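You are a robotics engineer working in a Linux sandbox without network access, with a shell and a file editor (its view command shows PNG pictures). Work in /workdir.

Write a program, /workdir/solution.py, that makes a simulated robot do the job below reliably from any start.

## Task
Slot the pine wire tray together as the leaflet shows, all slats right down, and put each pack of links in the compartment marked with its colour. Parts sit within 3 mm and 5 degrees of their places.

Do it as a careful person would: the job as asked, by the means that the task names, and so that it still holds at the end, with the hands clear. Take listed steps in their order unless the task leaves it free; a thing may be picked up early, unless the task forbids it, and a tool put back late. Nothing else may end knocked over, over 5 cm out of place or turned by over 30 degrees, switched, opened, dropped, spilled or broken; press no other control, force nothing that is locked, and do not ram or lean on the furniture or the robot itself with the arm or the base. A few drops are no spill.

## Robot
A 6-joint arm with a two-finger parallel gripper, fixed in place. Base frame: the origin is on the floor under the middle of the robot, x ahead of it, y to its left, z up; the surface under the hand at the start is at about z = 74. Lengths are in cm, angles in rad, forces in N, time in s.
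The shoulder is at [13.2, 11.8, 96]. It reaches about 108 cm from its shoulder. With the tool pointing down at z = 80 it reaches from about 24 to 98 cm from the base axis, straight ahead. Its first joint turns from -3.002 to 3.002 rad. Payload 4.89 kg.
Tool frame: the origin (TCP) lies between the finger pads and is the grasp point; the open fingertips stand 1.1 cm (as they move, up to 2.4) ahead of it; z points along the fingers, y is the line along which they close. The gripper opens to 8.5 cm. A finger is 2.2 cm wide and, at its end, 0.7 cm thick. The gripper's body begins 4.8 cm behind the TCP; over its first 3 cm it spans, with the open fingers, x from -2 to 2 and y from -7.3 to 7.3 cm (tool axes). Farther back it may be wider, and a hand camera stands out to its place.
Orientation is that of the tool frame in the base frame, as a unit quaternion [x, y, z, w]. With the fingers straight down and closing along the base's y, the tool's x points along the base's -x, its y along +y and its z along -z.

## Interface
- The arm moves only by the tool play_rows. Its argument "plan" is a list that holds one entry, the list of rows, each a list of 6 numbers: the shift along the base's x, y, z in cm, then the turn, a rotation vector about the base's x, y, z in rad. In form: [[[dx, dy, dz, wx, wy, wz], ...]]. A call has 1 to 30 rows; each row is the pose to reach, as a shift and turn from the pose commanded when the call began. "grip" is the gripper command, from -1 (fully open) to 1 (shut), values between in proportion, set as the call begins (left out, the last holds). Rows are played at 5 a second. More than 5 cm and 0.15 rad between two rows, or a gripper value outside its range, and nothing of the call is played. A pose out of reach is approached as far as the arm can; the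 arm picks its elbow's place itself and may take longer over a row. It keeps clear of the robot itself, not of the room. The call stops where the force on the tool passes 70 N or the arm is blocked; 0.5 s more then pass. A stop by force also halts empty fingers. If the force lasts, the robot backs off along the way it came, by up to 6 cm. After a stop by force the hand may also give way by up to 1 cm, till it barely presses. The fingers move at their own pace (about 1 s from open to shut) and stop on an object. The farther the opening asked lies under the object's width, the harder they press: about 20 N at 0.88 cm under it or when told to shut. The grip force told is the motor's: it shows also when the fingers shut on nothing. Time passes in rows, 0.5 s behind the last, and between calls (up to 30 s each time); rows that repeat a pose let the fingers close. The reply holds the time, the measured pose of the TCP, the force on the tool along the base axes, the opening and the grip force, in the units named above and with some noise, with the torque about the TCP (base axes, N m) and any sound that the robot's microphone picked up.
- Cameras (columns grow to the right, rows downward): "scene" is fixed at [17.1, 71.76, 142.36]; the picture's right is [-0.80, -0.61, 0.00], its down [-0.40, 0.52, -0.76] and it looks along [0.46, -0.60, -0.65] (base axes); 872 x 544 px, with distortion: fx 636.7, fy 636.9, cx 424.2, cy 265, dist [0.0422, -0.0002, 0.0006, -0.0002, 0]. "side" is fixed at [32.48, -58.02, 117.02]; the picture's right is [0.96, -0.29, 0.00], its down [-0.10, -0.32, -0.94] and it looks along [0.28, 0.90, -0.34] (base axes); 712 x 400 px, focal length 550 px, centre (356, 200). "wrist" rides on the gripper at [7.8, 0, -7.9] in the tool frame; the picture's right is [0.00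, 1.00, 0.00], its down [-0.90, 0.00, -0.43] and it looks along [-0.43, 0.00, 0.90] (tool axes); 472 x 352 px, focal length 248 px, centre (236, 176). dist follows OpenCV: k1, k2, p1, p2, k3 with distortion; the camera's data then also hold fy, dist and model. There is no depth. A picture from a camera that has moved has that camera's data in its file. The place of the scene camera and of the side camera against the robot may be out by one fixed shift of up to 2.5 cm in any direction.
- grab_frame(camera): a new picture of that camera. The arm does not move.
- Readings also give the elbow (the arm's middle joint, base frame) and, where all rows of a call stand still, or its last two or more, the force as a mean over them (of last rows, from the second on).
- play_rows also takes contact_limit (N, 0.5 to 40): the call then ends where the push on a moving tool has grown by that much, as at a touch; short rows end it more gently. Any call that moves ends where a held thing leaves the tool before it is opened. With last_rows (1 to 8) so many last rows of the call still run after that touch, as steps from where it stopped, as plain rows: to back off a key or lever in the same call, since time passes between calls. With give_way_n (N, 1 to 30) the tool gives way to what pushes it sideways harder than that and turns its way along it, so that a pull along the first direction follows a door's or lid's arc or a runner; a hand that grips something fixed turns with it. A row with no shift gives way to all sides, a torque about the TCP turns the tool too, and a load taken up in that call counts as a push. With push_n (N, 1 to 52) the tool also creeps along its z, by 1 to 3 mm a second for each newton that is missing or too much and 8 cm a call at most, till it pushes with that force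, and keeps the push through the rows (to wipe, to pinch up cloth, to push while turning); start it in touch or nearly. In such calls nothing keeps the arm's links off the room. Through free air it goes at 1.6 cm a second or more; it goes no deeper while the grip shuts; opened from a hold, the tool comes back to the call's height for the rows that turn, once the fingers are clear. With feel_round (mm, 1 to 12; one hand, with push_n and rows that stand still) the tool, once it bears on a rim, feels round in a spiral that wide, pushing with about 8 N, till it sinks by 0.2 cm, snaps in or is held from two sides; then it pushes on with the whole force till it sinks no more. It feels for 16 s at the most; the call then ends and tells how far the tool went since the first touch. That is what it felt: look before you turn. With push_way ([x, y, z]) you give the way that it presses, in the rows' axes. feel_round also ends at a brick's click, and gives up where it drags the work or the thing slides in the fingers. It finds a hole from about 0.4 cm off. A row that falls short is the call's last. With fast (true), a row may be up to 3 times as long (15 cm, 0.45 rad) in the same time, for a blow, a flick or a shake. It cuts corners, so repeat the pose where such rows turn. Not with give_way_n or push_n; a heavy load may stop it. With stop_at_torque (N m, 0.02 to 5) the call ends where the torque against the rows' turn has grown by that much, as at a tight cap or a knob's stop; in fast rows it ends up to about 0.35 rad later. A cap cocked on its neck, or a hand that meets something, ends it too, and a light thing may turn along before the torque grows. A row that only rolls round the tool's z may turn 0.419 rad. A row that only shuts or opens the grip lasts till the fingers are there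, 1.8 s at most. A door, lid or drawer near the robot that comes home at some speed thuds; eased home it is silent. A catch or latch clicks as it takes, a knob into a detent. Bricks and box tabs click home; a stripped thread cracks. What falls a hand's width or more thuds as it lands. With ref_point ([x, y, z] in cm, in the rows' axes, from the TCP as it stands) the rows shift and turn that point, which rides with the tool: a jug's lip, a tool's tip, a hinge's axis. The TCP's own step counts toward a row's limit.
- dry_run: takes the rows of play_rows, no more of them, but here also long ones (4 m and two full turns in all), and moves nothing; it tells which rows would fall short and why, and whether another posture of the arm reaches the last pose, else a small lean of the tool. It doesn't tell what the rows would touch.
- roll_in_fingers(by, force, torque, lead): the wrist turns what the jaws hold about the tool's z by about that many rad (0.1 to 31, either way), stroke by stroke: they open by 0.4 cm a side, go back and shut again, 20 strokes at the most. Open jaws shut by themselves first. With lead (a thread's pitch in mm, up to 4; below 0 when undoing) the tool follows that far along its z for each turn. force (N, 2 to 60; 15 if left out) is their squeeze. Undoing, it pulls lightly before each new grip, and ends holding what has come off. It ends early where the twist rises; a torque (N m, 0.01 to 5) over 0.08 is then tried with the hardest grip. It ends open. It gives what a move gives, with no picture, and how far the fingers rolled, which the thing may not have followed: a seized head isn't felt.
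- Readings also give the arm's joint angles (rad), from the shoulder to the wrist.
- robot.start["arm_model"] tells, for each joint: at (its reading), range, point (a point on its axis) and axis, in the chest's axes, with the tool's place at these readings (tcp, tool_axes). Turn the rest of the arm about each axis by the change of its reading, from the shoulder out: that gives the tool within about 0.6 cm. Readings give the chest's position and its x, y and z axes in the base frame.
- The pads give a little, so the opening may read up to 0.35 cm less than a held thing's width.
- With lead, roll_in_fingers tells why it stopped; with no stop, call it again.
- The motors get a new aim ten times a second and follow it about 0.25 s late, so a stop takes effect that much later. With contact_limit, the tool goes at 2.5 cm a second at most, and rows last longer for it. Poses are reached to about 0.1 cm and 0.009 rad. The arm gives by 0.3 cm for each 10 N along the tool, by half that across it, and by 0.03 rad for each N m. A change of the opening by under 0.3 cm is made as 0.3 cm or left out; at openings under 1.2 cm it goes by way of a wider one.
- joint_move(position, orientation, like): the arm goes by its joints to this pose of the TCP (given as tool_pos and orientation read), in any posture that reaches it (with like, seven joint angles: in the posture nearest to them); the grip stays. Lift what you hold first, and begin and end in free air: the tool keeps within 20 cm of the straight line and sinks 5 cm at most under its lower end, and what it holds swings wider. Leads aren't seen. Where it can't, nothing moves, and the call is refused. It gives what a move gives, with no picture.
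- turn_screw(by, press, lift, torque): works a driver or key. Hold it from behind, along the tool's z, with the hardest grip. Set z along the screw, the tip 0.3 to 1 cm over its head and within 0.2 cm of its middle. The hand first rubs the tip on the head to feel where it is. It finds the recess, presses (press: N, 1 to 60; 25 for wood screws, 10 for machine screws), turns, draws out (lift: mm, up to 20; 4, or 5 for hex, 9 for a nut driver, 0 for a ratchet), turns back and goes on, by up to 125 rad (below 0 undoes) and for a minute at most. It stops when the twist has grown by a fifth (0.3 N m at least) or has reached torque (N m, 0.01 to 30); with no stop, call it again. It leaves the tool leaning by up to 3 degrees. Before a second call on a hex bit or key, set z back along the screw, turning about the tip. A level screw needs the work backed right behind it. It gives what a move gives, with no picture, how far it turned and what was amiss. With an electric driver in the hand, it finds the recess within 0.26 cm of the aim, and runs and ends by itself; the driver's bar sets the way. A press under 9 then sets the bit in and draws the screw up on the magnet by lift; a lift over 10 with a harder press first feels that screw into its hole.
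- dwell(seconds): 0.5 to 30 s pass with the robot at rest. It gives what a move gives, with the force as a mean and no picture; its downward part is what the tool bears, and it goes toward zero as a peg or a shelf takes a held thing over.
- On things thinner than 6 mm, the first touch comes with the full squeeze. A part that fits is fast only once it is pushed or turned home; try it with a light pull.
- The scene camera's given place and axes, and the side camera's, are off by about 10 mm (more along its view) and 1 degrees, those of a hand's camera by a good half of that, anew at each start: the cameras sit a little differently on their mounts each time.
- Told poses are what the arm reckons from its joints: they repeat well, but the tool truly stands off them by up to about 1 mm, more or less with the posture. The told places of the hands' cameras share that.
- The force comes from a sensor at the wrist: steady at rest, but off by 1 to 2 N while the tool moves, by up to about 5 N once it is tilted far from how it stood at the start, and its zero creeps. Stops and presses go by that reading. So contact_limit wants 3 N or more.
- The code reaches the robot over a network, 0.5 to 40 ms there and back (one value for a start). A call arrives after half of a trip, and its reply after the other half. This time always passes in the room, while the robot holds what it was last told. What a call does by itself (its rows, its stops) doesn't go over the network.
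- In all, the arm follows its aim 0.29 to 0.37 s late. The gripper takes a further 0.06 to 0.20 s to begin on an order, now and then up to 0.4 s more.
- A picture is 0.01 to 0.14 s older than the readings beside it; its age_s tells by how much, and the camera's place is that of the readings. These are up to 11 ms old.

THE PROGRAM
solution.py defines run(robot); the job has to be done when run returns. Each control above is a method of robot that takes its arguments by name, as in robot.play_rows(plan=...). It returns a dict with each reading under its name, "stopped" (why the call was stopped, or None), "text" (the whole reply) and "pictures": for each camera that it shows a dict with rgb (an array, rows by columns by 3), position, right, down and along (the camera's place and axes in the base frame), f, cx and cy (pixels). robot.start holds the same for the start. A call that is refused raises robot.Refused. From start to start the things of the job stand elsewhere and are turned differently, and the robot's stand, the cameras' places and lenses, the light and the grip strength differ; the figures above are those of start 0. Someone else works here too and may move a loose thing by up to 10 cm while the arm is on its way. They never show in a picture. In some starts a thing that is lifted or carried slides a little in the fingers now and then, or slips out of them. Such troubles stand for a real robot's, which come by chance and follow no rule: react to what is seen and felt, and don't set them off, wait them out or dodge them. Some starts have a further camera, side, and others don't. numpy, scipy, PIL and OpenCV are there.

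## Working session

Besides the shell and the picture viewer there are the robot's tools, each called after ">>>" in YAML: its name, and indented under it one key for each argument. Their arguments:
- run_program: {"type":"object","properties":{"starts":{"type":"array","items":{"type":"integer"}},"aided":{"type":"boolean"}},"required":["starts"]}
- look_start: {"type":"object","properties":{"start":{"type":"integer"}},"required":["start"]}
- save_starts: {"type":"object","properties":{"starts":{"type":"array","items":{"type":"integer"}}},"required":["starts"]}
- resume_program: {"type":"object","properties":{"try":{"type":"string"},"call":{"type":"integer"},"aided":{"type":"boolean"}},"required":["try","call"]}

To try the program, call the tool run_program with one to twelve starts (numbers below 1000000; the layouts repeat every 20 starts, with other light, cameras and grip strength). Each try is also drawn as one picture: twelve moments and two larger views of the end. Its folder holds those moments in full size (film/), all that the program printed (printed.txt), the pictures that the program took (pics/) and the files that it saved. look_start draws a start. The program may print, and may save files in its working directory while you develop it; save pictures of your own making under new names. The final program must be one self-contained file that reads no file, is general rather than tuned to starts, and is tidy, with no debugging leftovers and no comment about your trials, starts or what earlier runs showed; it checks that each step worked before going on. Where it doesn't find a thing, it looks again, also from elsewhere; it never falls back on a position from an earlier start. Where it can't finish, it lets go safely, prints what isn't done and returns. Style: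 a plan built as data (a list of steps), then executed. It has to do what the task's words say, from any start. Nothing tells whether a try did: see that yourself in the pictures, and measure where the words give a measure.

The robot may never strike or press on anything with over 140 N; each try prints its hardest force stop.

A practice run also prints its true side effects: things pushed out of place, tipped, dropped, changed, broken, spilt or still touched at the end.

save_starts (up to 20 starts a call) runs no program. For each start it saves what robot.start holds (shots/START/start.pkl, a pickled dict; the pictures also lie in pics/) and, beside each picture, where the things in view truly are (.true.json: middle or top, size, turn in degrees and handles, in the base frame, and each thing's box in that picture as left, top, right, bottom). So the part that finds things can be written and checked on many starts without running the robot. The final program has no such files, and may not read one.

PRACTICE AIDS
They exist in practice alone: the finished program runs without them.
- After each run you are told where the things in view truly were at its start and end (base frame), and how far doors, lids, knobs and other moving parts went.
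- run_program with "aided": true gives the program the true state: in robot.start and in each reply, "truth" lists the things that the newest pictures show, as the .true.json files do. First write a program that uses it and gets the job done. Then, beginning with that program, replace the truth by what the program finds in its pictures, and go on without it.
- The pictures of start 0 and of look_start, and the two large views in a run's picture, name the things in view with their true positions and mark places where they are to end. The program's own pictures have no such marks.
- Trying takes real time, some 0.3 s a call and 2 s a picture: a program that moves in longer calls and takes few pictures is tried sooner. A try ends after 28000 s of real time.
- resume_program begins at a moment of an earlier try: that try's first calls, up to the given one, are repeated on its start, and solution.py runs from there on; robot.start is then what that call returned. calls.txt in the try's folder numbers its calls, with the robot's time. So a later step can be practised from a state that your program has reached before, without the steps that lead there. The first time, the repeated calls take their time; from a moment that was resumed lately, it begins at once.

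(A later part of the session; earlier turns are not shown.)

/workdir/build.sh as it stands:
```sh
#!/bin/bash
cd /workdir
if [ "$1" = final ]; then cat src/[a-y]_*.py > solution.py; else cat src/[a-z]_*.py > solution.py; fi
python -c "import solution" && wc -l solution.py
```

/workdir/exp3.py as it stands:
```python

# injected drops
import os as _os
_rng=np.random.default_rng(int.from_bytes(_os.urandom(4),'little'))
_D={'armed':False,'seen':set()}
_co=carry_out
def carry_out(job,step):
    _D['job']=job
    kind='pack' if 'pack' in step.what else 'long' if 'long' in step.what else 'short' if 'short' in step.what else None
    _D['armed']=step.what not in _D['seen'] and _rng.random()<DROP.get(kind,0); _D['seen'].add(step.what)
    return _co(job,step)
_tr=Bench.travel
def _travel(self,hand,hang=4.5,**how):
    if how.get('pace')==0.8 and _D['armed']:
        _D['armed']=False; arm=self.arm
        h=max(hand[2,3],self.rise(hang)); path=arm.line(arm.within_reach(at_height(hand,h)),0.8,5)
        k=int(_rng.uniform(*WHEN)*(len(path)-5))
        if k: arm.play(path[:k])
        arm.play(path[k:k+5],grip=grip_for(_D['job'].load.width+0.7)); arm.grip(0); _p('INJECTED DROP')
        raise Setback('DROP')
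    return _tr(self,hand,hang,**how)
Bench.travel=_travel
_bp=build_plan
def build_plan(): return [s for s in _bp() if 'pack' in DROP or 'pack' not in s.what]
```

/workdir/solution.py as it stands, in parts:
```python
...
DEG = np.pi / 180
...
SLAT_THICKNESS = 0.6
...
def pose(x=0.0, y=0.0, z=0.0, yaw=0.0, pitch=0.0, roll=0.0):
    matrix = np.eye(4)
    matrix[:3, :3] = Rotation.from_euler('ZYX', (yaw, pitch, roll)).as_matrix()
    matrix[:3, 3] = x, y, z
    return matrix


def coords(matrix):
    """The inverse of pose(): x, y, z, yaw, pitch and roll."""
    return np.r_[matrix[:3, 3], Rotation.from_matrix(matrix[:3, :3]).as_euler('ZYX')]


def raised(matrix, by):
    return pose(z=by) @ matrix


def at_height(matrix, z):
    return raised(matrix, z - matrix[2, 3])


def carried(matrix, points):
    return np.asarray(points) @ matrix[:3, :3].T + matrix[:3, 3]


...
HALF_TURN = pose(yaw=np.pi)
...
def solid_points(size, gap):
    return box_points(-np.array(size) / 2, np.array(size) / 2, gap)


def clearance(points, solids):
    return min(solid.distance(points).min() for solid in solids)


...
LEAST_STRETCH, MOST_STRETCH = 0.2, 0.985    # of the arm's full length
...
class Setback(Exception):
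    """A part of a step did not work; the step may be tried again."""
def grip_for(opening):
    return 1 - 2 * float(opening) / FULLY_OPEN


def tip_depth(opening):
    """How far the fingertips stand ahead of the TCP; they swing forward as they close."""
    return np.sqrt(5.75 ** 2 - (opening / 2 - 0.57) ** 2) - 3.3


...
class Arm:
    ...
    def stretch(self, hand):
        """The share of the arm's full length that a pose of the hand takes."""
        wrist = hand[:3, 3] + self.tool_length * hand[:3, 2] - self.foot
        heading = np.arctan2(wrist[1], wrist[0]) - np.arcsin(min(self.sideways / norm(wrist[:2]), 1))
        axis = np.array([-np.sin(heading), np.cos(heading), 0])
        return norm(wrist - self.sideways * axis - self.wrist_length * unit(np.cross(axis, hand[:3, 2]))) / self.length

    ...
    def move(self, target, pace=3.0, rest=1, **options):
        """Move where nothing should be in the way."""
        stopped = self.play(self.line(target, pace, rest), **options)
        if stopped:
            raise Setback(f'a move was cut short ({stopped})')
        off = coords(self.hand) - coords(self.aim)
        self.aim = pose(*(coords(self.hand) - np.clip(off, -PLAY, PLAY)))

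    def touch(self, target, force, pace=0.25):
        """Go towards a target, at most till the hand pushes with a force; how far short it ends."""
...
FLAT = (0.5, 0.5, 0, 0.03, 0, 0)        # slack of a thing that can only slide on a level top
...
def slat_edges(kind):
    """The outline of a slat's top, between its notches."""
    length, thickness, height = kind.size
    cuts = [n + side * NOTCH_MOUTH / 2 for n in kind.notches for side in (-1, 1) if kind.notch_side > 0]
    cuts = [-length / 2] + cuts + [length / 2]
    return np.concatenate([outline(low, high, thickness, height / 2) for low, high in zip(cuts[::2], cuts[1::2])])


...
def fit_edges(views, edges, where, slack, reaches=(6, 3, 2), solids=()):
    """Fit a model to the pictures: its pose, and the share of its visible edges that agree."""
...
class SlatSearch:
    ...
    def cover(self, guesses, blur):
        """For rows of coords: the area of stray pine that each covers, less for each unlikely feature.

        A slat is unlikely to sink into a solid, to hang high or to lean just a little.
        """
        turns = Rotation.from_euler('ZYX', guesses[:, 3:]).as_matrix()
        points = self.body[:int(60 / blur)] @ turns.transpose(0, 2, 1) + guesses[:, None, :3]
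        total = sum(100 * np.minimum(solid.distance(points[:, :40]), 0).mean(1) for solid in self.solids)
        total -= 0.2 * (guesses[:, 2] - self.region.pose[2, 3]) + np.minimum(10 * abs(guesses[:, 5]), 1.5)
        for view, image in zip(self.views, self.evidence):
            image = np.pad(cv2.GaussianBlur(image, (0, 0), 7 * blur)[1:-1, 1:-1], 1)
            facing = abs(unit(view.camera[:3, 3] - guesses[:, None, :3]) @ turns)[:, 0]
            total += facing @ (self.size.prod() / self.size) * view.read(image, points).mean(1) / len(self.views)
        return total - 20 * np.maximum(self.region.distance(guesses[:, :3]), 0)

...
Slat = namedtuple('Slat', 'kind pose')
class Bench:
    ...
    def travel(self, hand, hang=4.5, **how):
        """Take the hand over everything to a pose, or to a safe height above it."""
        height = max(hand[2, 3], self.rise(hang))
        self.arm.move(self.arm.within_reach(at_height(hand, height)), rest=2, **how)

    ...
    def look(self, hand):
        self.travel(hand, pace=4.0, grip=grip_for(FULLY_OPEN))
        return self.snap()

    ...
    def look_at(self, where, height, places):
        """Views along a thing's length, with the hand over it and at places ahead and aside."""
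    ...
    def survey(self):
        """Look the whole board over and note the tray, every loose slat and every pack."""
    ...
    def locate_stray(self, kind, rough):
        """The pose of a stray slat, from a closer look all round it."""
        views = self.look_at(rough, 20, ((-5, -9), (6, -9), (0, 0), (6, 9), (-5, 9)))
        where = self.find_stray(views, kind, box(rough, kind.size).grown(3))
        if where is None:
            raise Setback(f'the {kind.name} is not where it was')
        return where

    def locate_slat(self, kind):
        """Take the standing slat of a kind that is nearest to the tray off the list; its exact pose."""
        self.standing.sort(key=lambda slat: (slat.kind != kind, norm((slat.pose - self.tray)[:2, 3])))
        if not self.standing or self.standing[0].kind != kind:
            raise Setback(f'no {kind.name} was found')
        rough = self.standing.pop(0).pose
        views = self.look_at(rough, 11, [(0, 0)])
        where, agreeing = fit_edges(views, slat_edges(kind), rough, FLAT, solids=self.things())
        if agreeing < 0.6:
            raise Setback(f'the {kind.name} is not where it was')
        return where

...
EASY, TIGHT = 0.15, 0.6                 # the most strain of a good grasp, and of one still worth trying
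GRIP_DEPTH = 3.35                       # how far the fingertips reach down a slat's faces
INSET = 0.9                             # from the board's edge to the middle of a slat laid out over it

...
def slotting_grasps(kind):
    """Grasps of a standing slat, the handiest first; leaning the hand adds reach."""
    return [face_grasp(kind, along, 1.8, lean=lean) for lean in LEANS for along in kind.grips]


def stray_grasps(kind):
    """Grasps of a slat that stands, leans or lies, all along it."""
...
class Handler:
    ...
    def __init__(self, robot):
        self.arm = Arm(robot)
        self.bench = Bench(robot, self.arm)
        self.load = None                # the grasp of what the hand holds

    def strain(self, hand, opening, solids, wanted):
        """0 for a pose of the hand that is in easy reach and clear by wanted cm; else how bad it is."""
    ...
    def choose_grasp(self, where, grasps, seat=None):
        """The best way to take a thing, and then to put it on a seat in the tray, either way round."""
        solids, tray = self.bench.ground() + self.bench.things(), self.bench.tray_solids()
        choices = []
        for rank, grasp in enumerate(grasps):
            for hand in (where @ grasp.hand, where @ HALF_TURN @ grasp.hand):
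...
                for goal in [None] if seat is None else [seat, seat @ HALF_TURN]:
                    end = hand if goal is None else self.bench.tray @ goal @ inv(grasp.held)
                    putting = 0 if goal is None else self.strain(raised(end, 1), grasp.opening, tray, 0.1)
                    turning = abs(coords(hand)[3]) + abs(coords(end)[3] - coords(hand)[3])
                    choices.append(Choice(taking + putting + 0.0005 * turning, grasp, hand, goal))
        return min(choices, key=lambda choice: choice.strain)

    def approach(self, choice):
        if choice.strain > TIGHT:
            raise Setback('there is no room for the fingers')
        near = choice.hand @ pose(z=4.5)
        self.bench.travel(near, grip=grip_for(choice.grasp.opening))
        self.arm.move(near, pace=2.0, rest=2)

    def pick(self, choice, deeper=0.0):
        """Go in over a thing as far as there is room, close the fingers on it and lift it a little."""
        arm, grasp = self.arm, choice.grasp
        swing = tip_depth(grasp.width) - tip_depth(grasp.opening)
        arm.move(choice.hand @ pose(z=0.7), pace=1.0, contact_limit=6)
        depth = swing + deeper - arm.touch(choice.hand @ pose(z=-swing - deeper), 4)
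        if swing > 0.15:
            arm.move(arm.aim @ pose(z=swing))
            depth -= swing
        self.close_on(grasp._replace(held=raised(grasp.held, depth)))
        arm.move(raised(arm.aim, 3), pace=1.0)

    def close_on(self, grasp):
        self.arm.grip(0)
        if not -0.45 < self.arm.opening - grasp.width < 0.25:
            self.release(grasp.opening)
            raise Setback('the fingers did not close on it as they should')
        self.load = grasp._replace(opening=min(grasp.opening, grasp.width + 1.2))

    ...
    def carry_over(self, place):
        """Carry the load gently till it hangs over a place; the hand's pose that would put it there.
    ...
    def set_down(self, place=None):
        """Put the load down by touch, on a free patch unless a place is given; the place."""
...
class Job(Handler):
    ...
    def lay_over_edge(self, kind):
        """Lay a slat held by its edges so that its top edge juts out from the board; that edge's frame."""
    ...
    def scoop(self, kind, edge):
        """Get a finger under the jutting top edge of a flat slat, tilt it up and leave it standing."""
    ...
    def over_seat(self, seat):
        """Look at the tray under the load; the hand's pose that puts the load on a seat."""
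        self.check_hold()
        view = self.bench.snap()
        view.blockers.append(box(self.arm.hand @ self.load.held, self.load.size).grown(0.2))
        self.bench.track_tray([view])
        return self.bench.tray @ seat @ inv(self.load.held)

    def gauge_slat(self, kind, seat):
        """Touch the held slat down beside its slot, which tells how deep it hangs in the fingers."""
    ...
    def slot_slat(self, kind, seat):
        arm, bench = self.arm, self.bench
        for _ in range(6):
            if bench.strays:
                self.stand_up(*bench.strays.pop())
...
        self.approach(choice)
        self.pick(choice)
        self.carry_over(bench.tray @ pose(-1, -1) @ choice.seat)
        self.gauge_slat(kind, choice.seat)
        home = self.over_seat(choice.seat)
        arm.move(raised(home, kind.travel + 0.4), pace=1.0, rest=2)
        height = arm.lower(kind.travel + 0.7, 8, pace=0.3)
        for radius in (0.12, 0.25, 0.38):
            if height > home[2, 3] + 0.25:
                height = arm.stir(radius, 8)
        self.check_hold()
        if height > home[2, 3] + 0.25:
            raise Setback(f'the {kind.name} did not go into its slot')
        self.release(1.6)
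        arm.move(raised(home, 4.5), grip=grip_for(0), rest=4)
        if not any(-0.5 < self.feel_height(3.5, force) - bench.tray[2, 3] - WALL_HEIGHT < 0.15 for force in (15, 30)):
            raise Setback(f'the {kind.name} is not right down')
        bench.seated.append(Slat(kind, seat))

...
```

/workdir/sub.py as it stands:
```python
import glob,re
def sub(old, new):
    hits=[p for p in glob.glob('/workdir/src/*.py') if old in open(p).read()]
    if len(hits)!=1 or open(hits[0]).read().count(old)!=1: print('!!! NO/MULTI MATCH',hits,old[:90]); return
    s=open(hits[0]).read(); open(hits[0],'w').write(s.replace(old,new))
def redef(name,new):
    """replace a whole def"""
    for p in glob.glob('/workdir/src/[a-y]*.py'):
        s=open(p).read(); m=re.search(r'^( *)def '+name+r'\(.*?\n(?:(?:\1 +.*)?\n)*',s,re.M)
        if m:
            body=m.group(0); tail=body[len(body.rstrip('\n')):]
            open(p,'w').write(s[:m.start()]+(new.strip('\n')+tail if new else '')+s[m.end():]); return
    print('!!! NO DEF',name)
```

View /workdir/v/b.png

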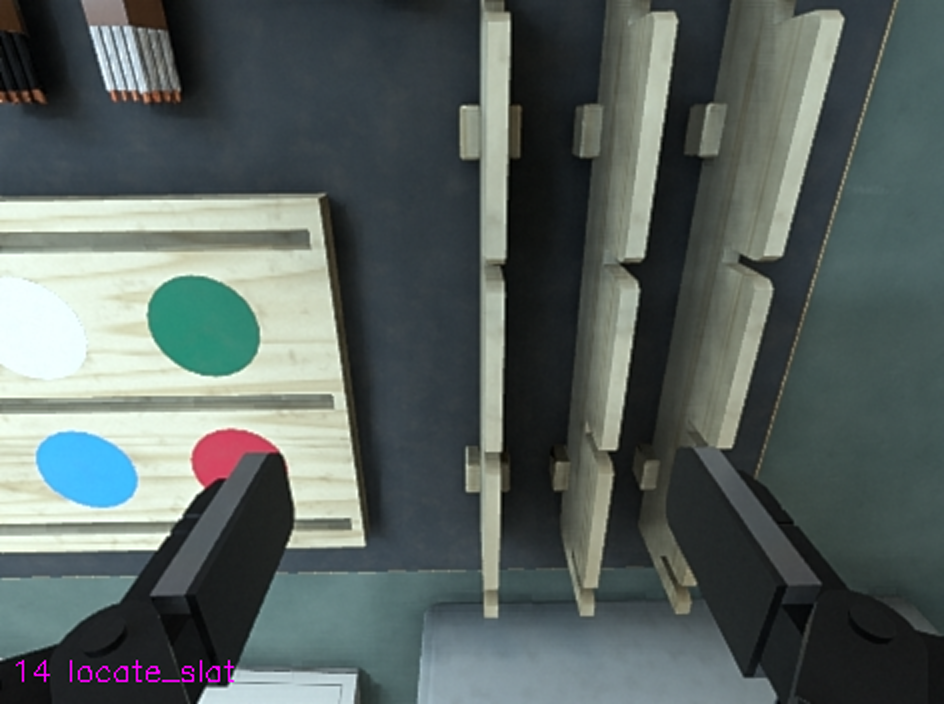

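View /workdir/v/a.png

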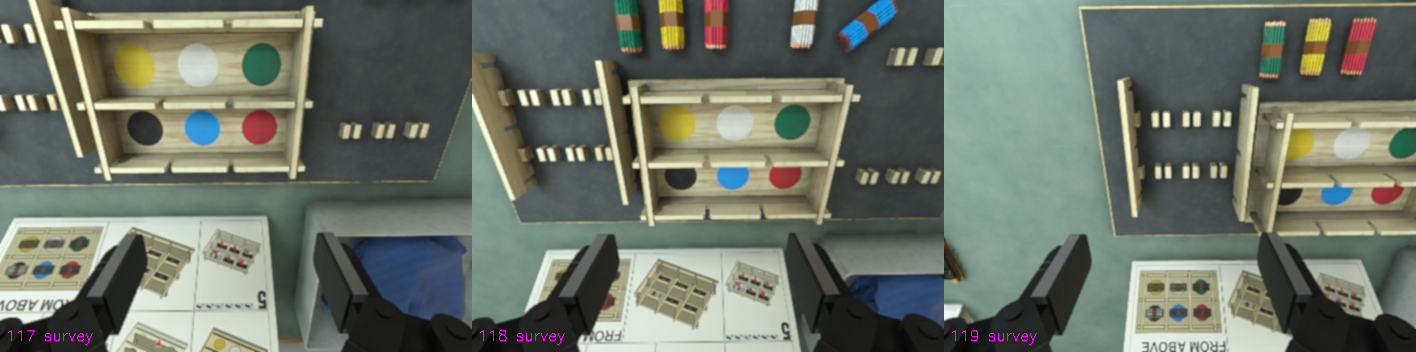

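```bash
cd /workdir && grep -h "= choose_grasp" runs/01[346]_*/out.txt | grep "0.60 5" | awk '{print $3}' | sort | uniq -c | tr '\n' ' '; echo; grep -B12 "PRINT.*did not close" runs/017_start13/out.txt | sed 's/M\[.*\] w/w/' | cut -c1-250 | head -16; grep -h "= choose_grasp\|= locate_stray" runs/017_start{0,13}/out.txt | grep -A1 locate_stray | grep -v "^--" | sed 's/((.* 5\..0)//' | cut -c1-130
```

```text
     49 (0.00       1 (0.01      38 (0.02       1 (0.03       4 (0.04       6 (0.05       1 (0.08       1 (0.22       1 (0.29       1 (0.32       1 (0.66       1 (0.69       1 (0.82       1 (0.92       1 (2.17       1 (2.99       1 (3.41       1 (3.55       1 (3.82 
      #218 t=528.0 <75.56 18.09 83.26|-1.7 5.8 -32.2> F[0.4, 0.0, -0.4] w6.44 {'cont': 6} 
      #219 t=530.2 <75.38 17.36 82.16|-1.7 5.8 -32.2> F[-0.2, -0.1, 0.3] w6.44 {'cont': 4} 
      #220 t=531.3 <75.48 17.49 82.33|-1.7 5.8 -32.2> F[0.7, -0.3, -0.7] w6.44 {} 
>> close_on ((17.80 0.60 5.00) <0.00 -1.87 0.00|0.0 0.0 90.0> <0.00 0.00 -1.48|0.0 0.0 -90.0> 5.00 6.40 <0.00 0.00 0.30|0.0 0.0 -90.0> 0.10)
      #221 t=534.2 <75.49 17.48 82.34|-1.7 5.8 -32.3> F[0.4, -0.5, -0.2] w0.56 {'grip': 1.0} 
>> release 6.40
      #222 t=536.6 <75.49 17.48 82.34|-1.7 5.8 -32.3> F[0.1, -0.6, -0.7] w6.36 {'grip': -0.51} 
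      #223 t=538.3 <75.86 19.90 86.15|-1.6 5.8 -32.3> F[-0.2, -0.6, -0.7] w6.36 {} 
!! close_on the fingers did not close on it as they should
!! pick the fingers did not close on it as they should
!! stand_up the fingers did not close on it as they should
!! slot_slat the fingers did not close on it as they should
PRINT slot in the left end short slat: the fingers did not close on it as they should
   = locate_stray <66.00 38.88 76.10|12.7 -4.1 -84.1>
   = choose_grasp (0.19  <5.70 -1.71 0.00|0.0 0.0 90.0> <-5.70 0.00 -1.71|0.0 0.0 -90.0> 5.80 6.50 <0.00 0.00 0.30|0.0 0.0 -90.0> 
   = locate_stray <48.66 46.83 75.26|-90.2 -0.4 91.2>
   = locate_stray <65.00 45.52 78.31|0.3 1.9 -0.8>
   = choose_grasp (0.00  <0.00 0.00 2.00|0.0 0.0 0.0> <0.00 0.00 -2.00|0.0 0.0 0.0> 0.60 3.00 <0.00 0.00 2.90|0.0 0.0 0.0> 0.00) <
   = locate_stray <66.55 28.47 79.76|66.3 3.1 0.0>
   = choose_grasp (0.00  <0.00 0.00 2.00|0.0 0.0 0.0> <0.00 0.00 -2.00|0.0 0.0 0.0> 0.60 3.00 <0.00 0.00 2.90|0.0 0.0 0.0> 0.00) <
   = locate_stray <65.25 24.33 81.63|-0.9 -0.6 -94.2>
   = choose_grasp (0.12  <0.00 -1.87 0.00|0.0 0.0 90.0> <0.00 0.00 -1.87|0.0 0.0 -90.0> 5.00 6.40 <0.00 0.00 0.30|0.0 0.0 -90.0> 0
   = locate_stray <48.81 48.87 75.32|90.3 0.6 -90.5>
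   = choose_grasp (0.05  <-1.90 0.00 1.60|0.0 -10.0 0.0> <1.59 0.00 -1.91|0.0 10.0 0.0> 0.60 1.80 <0.00 0.00 2.50|0.0 0.0 0.0> 0.0
   = locate_stray <64.52 2.13 79.22|-0.2 -1.0 0.0>
   = choose_grasp (0.00  <0.00 0.00 1.60|0.0 0.0 0.0> <0.00 0.00 -1.60|0.0 0.0 0.0> 0.60 3.00 <0.00 0.00 2.50|0.0 0.0 0.0> 0.00) <
   = locate_stray <76.70 18.99 79.66|76.9 1.6 0.0>
   = choose_grasp (0.00  <0.00 0.00 2.00|0.0 0.0 0.0> <0.00 0.00 -2.00|0.0 0.0 0.0> 0.60 3.00 <0.00 0.00 2.90|0.0 0.0 0.0> 0.00) <
   = locate_stray <75.27 16.78 81.14|-1.6 6.1 -122.3>
   = choose_grasp (0.12  <0.00 -1.87 0.00|0.0 0.0 90.0> <0.00 0.00 -1.87|0.0 0.0 -90.0> 5.00 6.40 <0.00 0.00 0.30|0.0 0.0 -90.0> 0
   = locate_stray <75.45 18.30 81.36|2.2 1.7 -89.5>
   = choose_grasp (0.12  <0.00 -1.87 0.00|0.0 0.0 90.0> <0.00 0.00 -1.87|0.0 0.0 -90.0> 5.00 6.40 <0.00 0.00 0.30|0.0 0.0 -90.0> 0
   = locate_stray <58.78 43.83 75.33|-89.6 -1.0 91.6>
   = choose_grasp (0.05  <-1.90 0.00 1.60|0.0 15.0 0.0> <2.25 0.00 -1.05|0.0 -15.0 0.0> 0.60 1.80 <0.00 0.00 2.50|0.0 0.0 0.0> 0.0
   = locate_stray <73.66 -8.43 76.79|-2.2 -1.7 90.0>
   = choose_grasp (0.12  <0.00 1.87 0.00|0.0 0.0 -90.0> <0.00 -0.00 -1.87|0.0 0.0 90.0> 5.00 6.40 <0.00 0.00 0.30|0.0 0.0 90.0> 0.
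   = locate_stray <58.96 -9.93 75.37|90.2 -1.0 -88.3>
   = choose_grasp (0.03  <-1.90 0.00 1.60|0.0 -10.0 0.0> <1.59 0.00 -1.91|0.0 10.0 0.0> 0.60 1.80 <0.00 0.00 2.50|0.0 0.0 0.0> 0.0
   = locate_stray <73.77 13.52 81.74|-11.2 -2.0 -93.6>
   = choose_grasp (0.12  <0.00 -1.87 0.00|0.0 0.0 90.0> <0.00 0.00 -1.87|0.0 0.0 -90.0> 5.00 6.40 <0.00 0.00 0.30|0.0 0.0 -90.0> 0
   = locate_stray <59.00 -12.26 75.31|90.7 -1.2 -90.7>
   = choose_grasp (0.00  <-1.90 0.00 1.60|0.0 0.0 0.0> <1.90 0.00 -1.60|0.0 0.0 0.0> 0.60 1.80 <0.00 0.00 2.50|0.0 0.0 0.0> 0.00) 
   = locate_stray <70.90 -1.18 76.79|-46.0 -0.9 -93.2>
   = choose_grasp (0.12  <1.90 -1.87 0.00|0.0 0.0 90.0> <-1.90 0.00 -1.87|0.0 0.0 -90.0> 5.00 6.40 <0.00 0.00 0.30|0.0 0.0 -90.0> 
   = locate_stray <58.75 43.74 75.30|-89.6 -0.5 90.6>
   = choose_grasp (0.00  <-1.90 0.00 1.60|0.0 0.0 0.0> <1.90 0.00 -1.60|0.0 0.0 0.0> 0.60 1.80 <0.00 0.00 2.50|0.0 0.0 0.0> 0.00) 
```

```bash
cd /workdir && grep -n "standing\|strays" runs/017_start0/out.txt | cut -c1-200 | sed -n 5,8p; awk '/>> scoop/{c++} c==1' runs/017_start0/out.txt | grep -v "'grip': -1.0" | sed 's/M\[.*\] w/w/' | cut -c1-150 | head -42
```

```text
223:   standing ['<64.96 50.07 77.90|0.1 0.0 0.0>', '<51.93 46.79 77.90|-89.8 0.0 0.0>', '<64.55 3.06 77.50|0.1 0.0 0.0>', '<64.57 -8.93 77.50|0.1 0.0 0.0>', '<64.57 -0.93 77.50|0.1 0.0 0.0>', '<64.58
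224:   strays ['(long slat <64.93 45.57 78.24|0.7 2.5 -3.3>)'] 
290:   standing ['<64.97 50.09 77.90|0.1 0.0 0.0>', '<66.32 38.03 77.90|0.3 0.0 0.0>', '<51.95 46.79 77.90|-89.7 0.0 0.0>', '<64.56 3.07 77.50|0.2 0.0 0.0>', '<64.55 -4.93 77.50|0.2 0.0 0.0>', '<64.56
291:   strays [] 
>> scoop long slat <47.76 46.96 75.00|90.2 0.0 0.0>
      #98 t=249.8 <47.40 48.35 89.64|38.1 0.1 -32.0> F[0.0, 1.5, -0.8] w2.16 {'grip': 0.48} 
      #99 t=252.7 <43.21 46.86 87.43|90.2 -0.2 -45.2> F[-0.2, 2.2, -0.8] w2.16 {'grip': 0.48} 
      #100 t=257.5 <43.21 46.88 77.69|90.2 -0.2 -45.2> F[-0.6, 2.2, -0.1] w2.16 {'cont': 6} 
      #101 t=258.8 <43.22 46.87 77.14|90.2 -0.2 -45.2> F[-0.5, 2.4, 0.2] w2.16 {'cont': 6} 
      #102 t=261.1 <45.20 46.97 77.05|90.2 -0.1 -45.2> F[-1.2, 2.0, -0.4] w2.16 {'cont': 6} 
      #103 t=266.4 <51.97 46.92 79.85|90.1 0.1 -0.1> F[-0.1, 0.4, 0.0] w2.16 {'cont': 12} 
>> close_on ((25.40 0.60 5.80) <0.00 0.00 2.00|0.0 0.0 0.0> <0.00 0.00 -2.00|0.0 0.0 0.0> 0.60 1.80 <0.00 0.00 2.90|0.0 0.0 0.0> 0.00)
      #104 t=268.5 <51.97 46.92 79.85|90.1 0.1 -0.1> F[-0.1, 0.3, 0.0] w0.59 {'grip': 1.0} 
      #105 t=270.0 <51.96 46.91 80.82|90.1 0.1 -0.1> F[0.2, 0.0, -0.5] w0.59 {} 
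>> set_down_here
      #106 t=271.4 <51.96 46.92 79.86|90.1 0.1 -0.1> F[0.0, 0.1, 1.3] w0.59 {'cont': 5} STOP : the force on the tool chang
>> release 1.80
      #107 t=273.3 <51.96 46.92 79.86|90.1 0.1 -0.1> F[0.0, 0.2, 0.8] w1.8 {'grip': 0.58} 
      #108 t=275.0 <51.94 46.94 84.41|90.1 0.1 -0.1> F[0.0, 0.2, -0.5] w1.8 {} 
>> survey
      #109 t=277.1 <51.95 46.92 94.87|90.1 0.1 -0.1> F[-0.1, 0.2, -0.3] w1.8 {} 
      #111 pic 32 wrist TRUTH long notched slat [65.0, 45.5, 77.9] yaw 0.0 tilt 0 inhand [ -7.01  20.41 -22.53]
      #113 pic 33 wrist TRUTH short notched slat [64.5, 3.0, 77.5] yaw -90.0 tilt 0 inhand [ -0.62 -14.13 -22.78]
      #115 pic 34 wrist TRUTH short notched slat [64.5, -1.0, 77.5] yaw -90.0 tilt 0 inhand [  2.42   1.88 -22.88]
      #117 pic 35 wrist TRUTH green link pack [52.5, 8.5, 76.1] yaw 0.0 tilt 0 inhand [  2.56   4.49 -24.3 ]
      #119 pic 36 wrist TRUTH red link pack [52.5, 18.5, 76.1] yaw 0.0 tilt 0 inhand [  2.55  -2.53 -24.31]
      #121 pic 37 wrist TRUTH long notched slat [51.9, 46.8, 77.9] yaw 90.0 tilt 0 inhand [  1.95   8.73 -22.47]
      #123 pic 38 wrist TRUTH long notched slat [65.0, 45.5, 77.9] yaw 0.0 tilt 0 inhand [  3.02   0.5  -22.48]
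   = fit_edges (<68.01 21.04 76.40|0.2 0.0 0.0> 0.91)
   = fit_edges (<68.01 21.04 76.40|0.2 0.0 0.0> 0.91)
   = fit_edges (<51.93 46.79 77.90|-89.8 0.0 0.0> 0.95)
   = fit_edges (<64.96 50.07 77.90|0.1 0.0 0.0> 0.99)
   = fit_edges (<64.57 -0.93 77.50|0.1 0.0 0.0> 1.00)
   = fit_edges (<64.55 3.06 77.50|0.1 0.0 0.0> 1.00)
   = fit_edges (<64.58 -4.92 77.50|0.2 0.0 0.0> 0.99)
   = fit_edges (<64.57 -8.93 77.50|0.1 0.0 0.0> 1.00)
>> find_stray (_ _ _ _ _ _ _) long slat (<64.43 21.03 80.00|0.2 0.0 0.0> _ _)
   = find_stray <64.93 45.57 78.24|0.7 2.5 -3.3>
   standing ['<64.96 50.07 77.90|0.1 0.0 0.0>', '<51.93 46.79 77.90|-89.8 0.0 0.0>', '<64.55 3.06 77.50|0.1 0.0 0.0>', '<64.57 -8.93 77.50|0.1 0.0 0.0
   strays ['(long slat <64.93 45.57 78.24|0.7 2.5 -3.3>)'] 
   packs {red:<52.48 18.50 76.13|-0.4 0.0 0.0> yellow:<52.51 13.62 76.13|0.3 0.0 0.0> green:<52.51 8.52 76.13|-0.5 0.0 0.0> blue:<46.56 30.65 75.13|-9
>> stand_up long slat <64.93 45.57 78.24|0.7 2.5 -3.3>
>> locate_stray long slat <64.93 45.57 78.24|0.7 2.5 -3.3>
      #125 pic 39 wrist TRUTH long notched slat [65.0, 45.5, 77.9] yaw 0.0 tilt 0 inhand [  5.09   8.99 -20.29]
      #127 pic 40 wrist TRUTH long notched slat [65.0, 45.5, 77.9] yaw 0.0 tilt 0 inhand [ -5.91   9.01 -20.31]
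      #129 pic 41 wrist TRUTH long notched slat [65.0, 45.5, 77.9] yaw 0.0 tilt 0 inhand [  0.17  -0.06 -20.31]
```

```bash
cd /workdir && python - <<'E'
from sub import *
sub("INSET = 0.9 ","INSET = 0.75")
sub("""        total -= 0.2 * (guesses[:, 2] - self.region.pose[2, 3]) + np.minimum(10 * abs(guesses[:, 5]), 1.5)
""","""        leaning = np.minimum(10 * abs(guesses[:, 5]), 4 * abs(np.cos(guesses[:, 5])))
        total -= 0.2 * (guesses[:, 2] - self.region.pose[2, 3]) + np.minimum(leaning, 1.5)
""")
sub("to hang high or to lean just a little.","to hang high or to lean.")
sub("""        views = self.look_at(rough, 11, [(0, 0)])
        where, agreeing = fit_edges(views, slat_edges(kind), rough, FLAT, solids=self.things())
        if agreeing < 0.6:
""","""        over = raised(rough if rough[0, 0] > 0 else rough @ HALF_TURN, 11)
        in_line = [over @ pose(ahead) for ahead in (0, -2, -4, -6, 2, 4)]
        view = self.look(min(in_line, key=lambda hand: max(self.arm.stretch(hand), MOST_STRETCH)))
        where, agreeing = fit_edges([view], slat_edges(kind), rough, FLAT, solids=self.things())
        if agreeing < 0.45:
""")
sub("""        self.load = None                # the grasp of what the hand holds
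""","""        self.load = None                # the grasp of what the hand holds
        self.fumbles = []               # poses of the hand at which taking a thing has failed
""")
sub("""                taking = self.strain(hand, grasp.opening, solids, 0.25) + grasp.risk + 0.05 * rank / len(grasps)
""","""                taking = (self.strain(hand, grasp.opening, solids, 0.25) + grasp.risk + 0.05 * rank / len(grasps)
                          + 0.2 * sum(norm(hand - fumble) < 0.7 for fumble in self.fumbles))
""")
sub("""        swing = tip_depth(grasp.width) - tip_depth(grasp.opening)
        arm.move(choice.hand @ pose(z=0.7)""","""        swing = tip_depth(grasp.width) - tip_depth(grasp.opening)
        self.fumbles.append(choice.hand)
        arm.move(choice.hand @ pose(z=0.7)""")
sub("""        self.close_on(grasp._replace(held=raised(grasp.held, depth)))
""","""        self.close_on(grasp._replace(held=raised(grasp.held, depth)))
        self.fumbles.pop()
""")
redef('stand_up','''
    def shove(self, kind, where):
        """Push a slat that the fingers cannot get round some way along its length."""
        bench, things = self.bench, self.bench.things()
        level, body = pose(*coords(where)[:4]), carried(where, solid_points(kind.size, 0.5))
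        ways = []
        for turn, spin in product((0, np.pi), np.arange(4) * 90 * DEG):
            hands = [level @ pose(yaw=turn) @ pose(ahead - kind.size[0] / 2, 0, tip_depth(0) - 0.1, spin)
                     for ahead in (-2, 0.5, 3)]
            shift = (hands[-1] - hands[0])[:3, 3]
            ways.append((sum(self.strain(hand, 0, things, 0.2) for hand in hands) - min(clearance(body + shift, things), 0)
                         + 0.002 * norm((where - bench.board)[:3, 3] + shift), hands))
        strain, (behind, _, ahead) = min(ways, key=lambda way: way[0])
        if strain > 3 * TIGHT:
            raise Setback(f'there is no room to get at the {kind.name}')
        bench.travel(behind, grip=grip_for(0))
        self.arm.move(raised(behind, self.arm.touch(behind, 4, pace=0.4) + 0.1))
        self.arm.touch(at_height(ahead, self.arm.aim[2, 3]), 5, pace=0.4)
        self.arm.touch(at_height(behind, self.arm.aim[2, 3]), 5, pace=0.5)

    def stand_up(self, kind, rough):
        """Bring a stray slat one step nearer to standing free on the board, and look at the result."""
        bench = self.bench
        where = bench.locate_stray(kind, rough)
        choice = self.choose_grasp(where, stray_grasps(kind))
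        if choice.strain > TIGHT:
            self.shove(kind, where)
        else:
            self.approach(choice)
            self.pick(choice, deeper=0.4)
            if choice.grasp.width == SLAT_THICKNESS:
                self.set_down()
            else:
                edge, place = self.lay_over_edge(kind)
                off = coords(inv(place) @ bench.locate_stray(kind, place))
                if abs(off[2]) < 0.5 and abs(off[4:]).max() < 10 * DEG:
                    self.scoop(kind, edge @ pose(0, off[2]))
        bench.survey()

    def take_slat(self, kind, seat):
        """Pick a slat up, once all strays stand again; its seat as it is now turned."""
        bench = self.bench
        for _ in range(6):
            if not bench.strays:
                where = bench.locate_slat(kind)
                choice = self.choose_grasp(where, slotting_grasps(kind), seat)
                if choice.strain < 2 * EASY:
                    self.approach(choice)
                    self.pick(choice)
                    return choice.seat
                bench.strays.append(Slat(kind, where))
            self.stand_up(*bench.strays.pop())
        raise Setback(f'no {kind.name} could be stood up where there is room')
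''')
sub("""        for _ in range(6):
            if bench.strays:
                self.stand_up(*bench.strays.pop())
        choice = self.choose_grasp(bench.locate_slat(kind), slotting_grasps(kind), seat)
        self.approach(choice)
        self.pick(choice)
        self.carry_over(bench.tray @ pose(-1, -1) @ choice.seat)
        self.gauge_slat(kind, choice.seat)
        home = self.over_seat(choice.seat)
""","""        turned_seat = self.take_slat(kind, seat)
        self.carry_over(bench.tray @ pose(-1, -1) @ turned_seat)
        self.gauge_slat(kind, turned_seat)
        home = self.over_seat(turned_seat)
""")
E
./build.sh; (echo "DROP={'long':1,'short':0.5};WHEN=(0.03,0.8)"; cat exp3.py) >> solution.py
```

```text
1529 solution.py
```

>>> run_program:
  starts: [8,1,10,15,18,12]
  aided: true

```text
start 8: the program ran to its end; ended at 344 s after 142 calls; force stops 0; side effects: none; picture: runs/018_start8/film.png
truly, at the start (base frame, cm): long notched slat middle [84.5, 46.0, 77.9], turned 0.0 degrees; long notched slat middle [84.5, 50.5, 77.9], turned 0.0 degrees; long notched slat middle [84.5, 55.0, 77.9], turned 0.0 degrees; short notched slat middle [84.5, 8.0, 77.5], turned -90.0 degrees; short notched slat middle [84.5, 4.0, 77.5], turned -90.0 degrees; short notched slat middle [84.5, 0.0, 77.5], turned -90.0 degrees; short notched slat middle [84.5, -4.0, 77.5], turned -90.0 degrees; red link pack middle [72.5, 23.5, 76.1], turned 0.0 degrees; blue link pack middle [70.5, 41.1, 76.1], turned 75.0 degrees; black link pack middle [72.5, 28.5, 76.1], turned 0.0 degrees; green link pack middle [72.5, 13.5, 76.1], turned 0.0 degrees; white link pack middle [72.5, 33.5, 76.1], turned 0.0 degrees; yellow link pack middle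 [65.1, 20.3, 75.1], turned -106.0 degrees
truly, at the end (base frame, cm): long notched slat middle [85.9, 46.5, 76.9], turned -2.0 degrees; long notched slat middle [84.5, 50.5, 77.9], turned 0.0 degrees; long notched slat middle [84.5, 55.0, 77.9], turned 0.0 degrees; short notched slat middle [84.5, 8.0, 77.5], turned -90.0 degrees; short notched slat middle [84.5, 4.0, 77.5], turned -90.0 degrees; short notched slat middle [84.5, 0.0, 77.5], turned -90.0 degrees; short notched slat middle [84.5, -4.0, 77.5], turned -90.0 degrees; red link pack middle [72.5, 23.5, 76.1], turned 0.0 degrees; blue link pack middle [70.5, 41.1, 76.1], turned 75.0 degrees; black link pack middle [72.5, 28.5, 76.1], turned 0.0 degrees; green link pack middle [72.5, 13.5, 76.1], turned 0.0 degrees; white link pack middle [72.5, 33.5, 76.1], turned 0.0 degrees; yellow link pack middle [65.1, 20.3, 75.1], turned -106.0 degrees; tray kit board middle [84.5, 26.0, 75.3], turned -90.0 degrees; grooved pine floor middle [88.0, 26.0, 75.7], turned -90.0 degrees
far long slat: DROP
far long slat: there is no room to get at the long slat
Not done: far long slat; middle long slat; near long slat; left end short slat; right end short slat; left inner short slat; right inner short slat; stand clear
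sim t 344.2 pics 63 real 636

start 1: the program ran to its end; ended at 905 s after 375 calls; force stops 0; side effects: none; picture: runs/018_start1/film.png
truly, at the start (base frame, cm): long notched slat middle [69.5, 41.0, 77.9], turned 0.0 degrees; long notched slat middle [69.5, 45.5, 77.9], turned 0.0 degrees; long notched slat middle [69.5, 50.0, 77.9], turned 0.0 degrees; short notched slat middle [69.5, 3.0, 77.5], turned -90.0 degrees; short notched slat middle [69.5, -1.0, 77.5], turned -90.0 degrees; short notched slat middle [69.5, -5.0, 77.5], turned -90.0 degrees; short notched slat middle [69.5, -9.0, 77.5], turned -90.0 degrees; red link pack middle [57.5, 18.5, 76.1], turned 0.0 degrees; blue link pack middle [53.1, 34.8, 76.1], turned 55.0 degrees; black link pack middle [51.3, 22.0, 75.1], turned 83.0 degrees; green link pack middle [57.5, 8.5, 76.1], turned 0.0 degrees; white link pack middle [57.5, 28.5, 76.1], turned 0.0 degrees; yellow link pack middle [57.5, 13.5, 76.1], turned 0.0 degrees; grooved pine floor middle [73.0, 21.0, 75.7], turned -90.0 degrees; tray kit board middle [69.5, 21.0, 75.3], turned -90.0 degrees
truly, at the end (base frame, cm): long notched slat middle [80.6, 21.1, 78.5], turned 90.0 degrees; long notched slat middle [53.9, -7.1, 75.3], turned 90.0 degrees; long notched slat middle [69.5, 50.0, 77.9], turned 0.0 degrees; short notched slat middle [69.5, 3.0, 77.5], turned -90.0 degrees; short notched slat middle [69.5, -1.0, 77.5], turned -90.0 degrees; short notched slat middle [69.5, -5.0, 77.5], turned -90.0 degrees; short notched slat middle [69.5, -9.0, 77.5], turned -90.0 degrees; red link pack middle [57.5, 18.5, 76.1], turned 0.0 degrees; blue link pack middle [53.1, 34.8, 76.1], turned 55.0 degrees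; black link pack middle [51.3, 22.0, 75.1], turned 83.0 degrees; green link pack middle [57.5, 8.5, 76.1], turned 0.0 degrees; white link pack middle [57.5, 28.5, 76.1], turned 0.0 degrees; yellow link pack middle [57.5, 13.5, 76.1], turned 0.0 degrees; tray kit board middle [69.5, 21.0, 75.3], turned -90.0 degrees; grooved pine floor middle [73.0, 21.0, 75.7], turned -90.0 degrees
far long slat: DROP
middle long slat: DROP
middle long slat: a move was refused: row 1 steps farther than a row can; n
middle long slat: the fingers did not close on it as they should
Not done: middle long slat; near long slat; left end short slat; right end short slat; left inner short slat; right inner short slat; stand clear
sim t 905.2 pics 106 real 1367

start 10: the program ran to its end; ended at 643 s after 261 calls; force stops 0; side effects: none; picture: runs/018_start10/film.png
truly, at the start (base frame, cm): long notched slat middle [69.5, 41.0, 77.9], turned 0.0 degrees; long notched slat middle [69.5, 45.5, 77.9], turned 0.0 degrees; long notched slat middle [69.5, 50.0, 77.9], turned 0.0 degrees; short notched slat middle [69.5, 3.0, 77.5], turned -90.0 degrees; short notched slat middle [69.5, -1.0, 77.5], turned -90.0 degrees; short notched slat middle [69.5, -5.0, 77.5], turned -90.0 degrees; short notched slat middle [69.5, -9.0, 77.5], turned -90.0 degrees; red link pack middle [57.5, 18.5, 76.1], turned 0.0 degrees; blue link pack middle [50.2, 36.0, 75.1], turned -86.0 degrees; black link pack middle [57.5, 23.5, 76.1], turned 0.0 degrees; green link pack middle [56.0, 7.0, 76.1], turned -19.0 degrees; white link pack middle [53.8, 28.8, 76.1], turned -27.0 degrees; yellow link pack middle [57.5, 13.5, 76.1], turned 0.0 degrees
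truly, at the end (base frame, cm): long notched slat middle [53.9, -7.1, 75.3], turned -90.0 degrees; long notched slat middle [69.5, 45.5, 77.9], turned 0.0 degrees; long notched slat middle [69.5, 50.0, 77.9], turned 0.0 degrees; short notched slat middle [69.5, 3.0, 77.5], turned -90.0 degrees; short notched slat middle [69.5, -1.0, 77.5], turned -90.0 degrees; short notched slat middle [69.5, -5.0, 77.5], turned -90.0 degrees; short notched slat middle [69.5, -9.0, 77.5], turned -90.0 degrees; red link pack middle [57.5, 18.5, 76.1], turned 0.0 degrees; blue link pack middle [50.2, 36.0, 75.1], turned -86.0 degrees; black link pack middle [57.5, 23.5, 76.1], turned 0.0 degrees; green link pack middle [56.1, 7.2, 76.1], turned -17.0 degrees; white link pack middle [53.8, 28.8, 76.1], turned -27.0 degrees; yellow link pack middle [57.5, 13.5, 76.1], turned 1.0 degrees; tray kit board middle [69.5, 21.0, 75.3], turned -90.0 degrees; grooved pine floor middle [73.0, 21.0, 75.7], turned -90.0 degrees
far long slat: DROP
far long slat: (row 22: the held thing left the tool; the commanded pose is
far long slat: a move was refused: row 1 steps farther than a row can; noth
far long slat: the fingers did not close on it as they should
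Not done: far long slat; middle long slat; near long slat; left end short slat; right end short slat; left inner short slat; right inner short slat; stand clear
sim t 643.3 pics 78 real 1033

start 15: the program ran to its end; ended at 1317 s after 579 calls; force stops 0; side effects: none; picture: runs/018_start15/film.png
truly, at the start (base frame, cm): long notched slat middle [64.5, 31.0, 77.9], turned 0.0 degrees; long notched slat middle [64.5, 35.5, 77.9], turned 0.0 degrees; long notched slat middle [64.5, 40.0, 77.9], turned 0.0 degrees; short notched slat middle [64.5, -7.0, 77.5], turned -90.0 degrees; short notched slat middle [64.5, -11.0, 77.5], turned -90.0 degrees; short notched slat middle [64.5, -15.0, 77.5], turned -90.0 degrees; short notched slat middle [64.5, -19.0, 77.5], turned -90.0 degrees; red link pack middle [52.5, 8.5, 76.1], turned 0.0 degrees; blue link pack middle [46.4, 26.4, 75.7], turned 45.0 degrees; black link pack middle [52.5, 13.5, 76.1], turned 0.0 degrees; green link pack middle [52.5, -1.5, 76.1], turned 0.0 degrees; white link pack middle [45.8, 18.2, 75.1], turned 107.0 degrees; yellow link pack middle [52.5, 3.5, 76.1], turned 0.0 degrees
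truly, at the end (base frame, cm): long notched slat middle [75.6, 11.0, 78.5], turned 90.0 degrees; long notched slat middle [68.0, 11.0, 78.5], turned -90.0 degrees; long notched slat middle [60.4, 11.0, 78.5], turned 90.0 degrees; short notched slat middle [68.1, -0.3, 78.9], turned 90.0 degrees; short notched slat middle [68.1, 22.4, 78.9], turned -90.0 degrees; short notched slat middle [68.1, 14.8, 78.9], turned -90.0 degrees; short notched slat middle [48.7, -17.1, 75.3], turned 8.0 degrees; red link pack middle [52.5, 8.5, 76.1], turned 0.0 degrees; blue link pack middle [46.4, 26.4, 75.7], turned 46.0 degrees; black link pack middle [52.5, 13.5, 76.1], turned 0.0 degrees; green link pack middle [52.5, -1.5, 76.1], turned 0.0 degrees; white link pack middle [45.8, 18.2, 75.1], turned 107.0 degrees; yellow link pack middle [52.5, 3.5, 76.1], turned 0.0 degrees; tray kit board middle [64.5, 11.0, 75.3], turned -90.0 degrees; grooved pine floor middle [68.0, 11.0, 75.7], turned -90.0 degrees
far long slat: (row 5: the held thing left the tool; the commanded pose is 
middle long slat: DROP
near long slat: DROP
left end short slat: the short slat has slid in the fingers
right inner short slat: DROP
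right inner short slat: a move was refused: row 1 steps farther than a row 
Not done: right inner short slat; stand clear
sim t 1316.5 pics 146 real 1940

start 18: the program ran to its end; ended at 1169 s after 491 calls; force stops 0; side effects: none; picture: runs/018_start18/film.png
truly, at the start (base frame, cm): long notched slat middle [74.5, 41.0, 77.9], turned 0.0 degrees; long notched slat middle [74.5, 45.5, 77.9], turned 0.0 degrees; long notched slat middle [74.5, 50.0, 77.9], turned 0.0 degrees; short notched slat middle [74.5, 3.0, 77.5], turned -90.0 degrees; short notched slat middle [74.5, -1.0, 77.5], turned -90.0 degrees; short notched slat middle [74.5, -5.0, 77.5], turned -90.0 degrees; short notched slat middle [74.5, -9.0, 77.5], turned -90.0 degrees; red link pack middle [62.5, 18.5, 76.1], turned 0.0 degrees; blue link pack middle [59.3, 34.8, 76.1], turned 140.0 degrees; black link pack middle [62.5, 23.5, 76.1], turned 0.0 degrees; green link pack middle [62.5, 8.5, 76.1], turned 0.0 degrees; white link pack middle [54.5, 27.7, 75.1], turned 85.0 degrees; yellow link pack middle [62.5, 13.5, 76.1], turned 0.0 degrees; tray kit board middle [74.5, 21.0, 75.3], turned -90.0 degrees
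truly, at the end (base frame, cm): long notched slat middle [78.1, 21.0, 78.5], turned 90.0 degrees; long notched slat middle [85.7, 21.1, 78.5], turned -90.0 degrees; long notched slat middle [70.5, 21.0, 78.5], turned 90.0 degrees; short notched slat middle [78.1, 9.6, 78.9], turned 91.0 degrees; short notched slat middle [78.0, 32.4, 78.9], turned -90.0 degrees; short notched slat middle [78.0, 24.8, 78.9], turned -90.0 degrees; short notched slat middle [78.1, 17.2, 78.9], turned -90.0 degrees; red link pack middle [62.5, 18.5, 76.1], turned 0.0 degrees; blue link pack middle [59.3, 34.8, 76.1], turned 140.0 degrees; black link pack middle [62.5, 23.5, 76.1], turned 0.0 degrees; green link pack middle [62.5, 8.5, 76.1], turned 0.0 degrees; white link pack middle [54.5, 27.7, 75.1], turned 85.0 degrees; yellow link pack middle [62.5, 13.5, 76.1], turned 0.0 degrees; tray kit board middle [74.5, 21.0, 75.3], turned -90.0 degrees; grooved pine floor middle [78.1, 21.0, 75.7], turned -90.0 degrees; wire tray leaflet middle [103.3, 10.8, 87.3], turned -91.0 degrees
far long slat: DROP
middle long slat: DROP
near long slat: DROP
left end short slat: DROP
The tray is slotted together and stocked.
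sim t 1168.7 pics 120 real 1846

start 12: the program ran to its end; ended at 1888 s after 784 calls; force stops 0; side effects: none; picture: runs/018_start12/film.png
truly, at the start (base frame, cm): long notched slat middle [79.5, 41.0, 77.9], turned 0.0 degrees; long notched slat middle [79.5, 45.5, 77.9], turned 0.0 degrees; long notched slat middle [79.5, 50.0, 77.9], turned 0.0 degrees; short notched slat middle [79.5, 3.0, 77.5], turned -90.0 degrees; short notched slat middle [79.5, -1.0, 77.5], turned -90.0 degrees; short notched slat middle [79.5, -5.0, 77.5], turned -90.0 degrees; short notched slat middle [79.5, -9.0, 77.5], turned -90.0 degrees; red link pack middle [67.5, 18.5, 76.1], turned 0.0 degrees; blue link pack middle [61.2, 35.2, 75.1], turned 100.0 degrees; black link pack middle [61.0, 25.0, 75.1], turned -84.0 degrees; green link pack middle [67.5, 8.5, 76.1], turned 0.0 degrees; white link pack middle [67.5, 28.5, 76.1], turned 0.0 degrees; yellow link pack middle [67.5, 13.5, 76.1], turned 0.0 degrees
truly, at the end (base frame, cm): long notched slat middle [90.9, 21.2, 78.5], turned -90.0 degrees; long notched slat middle [83.3, 21.1, 78.5], turned -90.0 degrees; long notched slat middle [75.7, 21.1, 78.5], turned -90.0 degrees; short notched slat middle [83.4, 9.7, 78.9], turned -90.0 degrees; short notched slat middle [83.3, 32.5, 78.9], turned -90.0 degrees; short notched slat middle [83.3, 24.9, 78.9], turned 90.0 degrees; short notched slat middle [83.4, 17.4, 78.9], turned 90.0 degrees; red link pack middle [67.7, 18.5, 76.1], turned 1.0 degrees; blue link pack middle [61.2, 35.2, 75.1], turned 100.0 degrees; black link pack middle [61.0, 25.0, 75.1], turned -84.0 degrees; green link pack middle [67.8, 8.6, 76.1], turned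 2.0 degrees; white link pack middle [67.6, 28.5, 76.1], turned 0.0 degrees; yellow link pack middle [67.8, 13.5, 76.1], turned 0.0 degrees; tray kit board middle [79.7, 21.1, 75.3], turned -90.0 degrees; grooved pine floor middle [83.3, 21.1, 75.7], turned -90.0 degrees; wire tray leaflet middle [107.7, 7.4, 87.3], turned -89.0 degrees
far long slat: DROP
middle long slat: DROP
near long slat: DROP
left end short slat: DROP
left inner short slat: DROP
left inner short slat: the short slat has slid in the fingers
right inner short slat: DROP
The tray is slotted together and stocked.
sim t 1887.9 pics 203 real 2722
```

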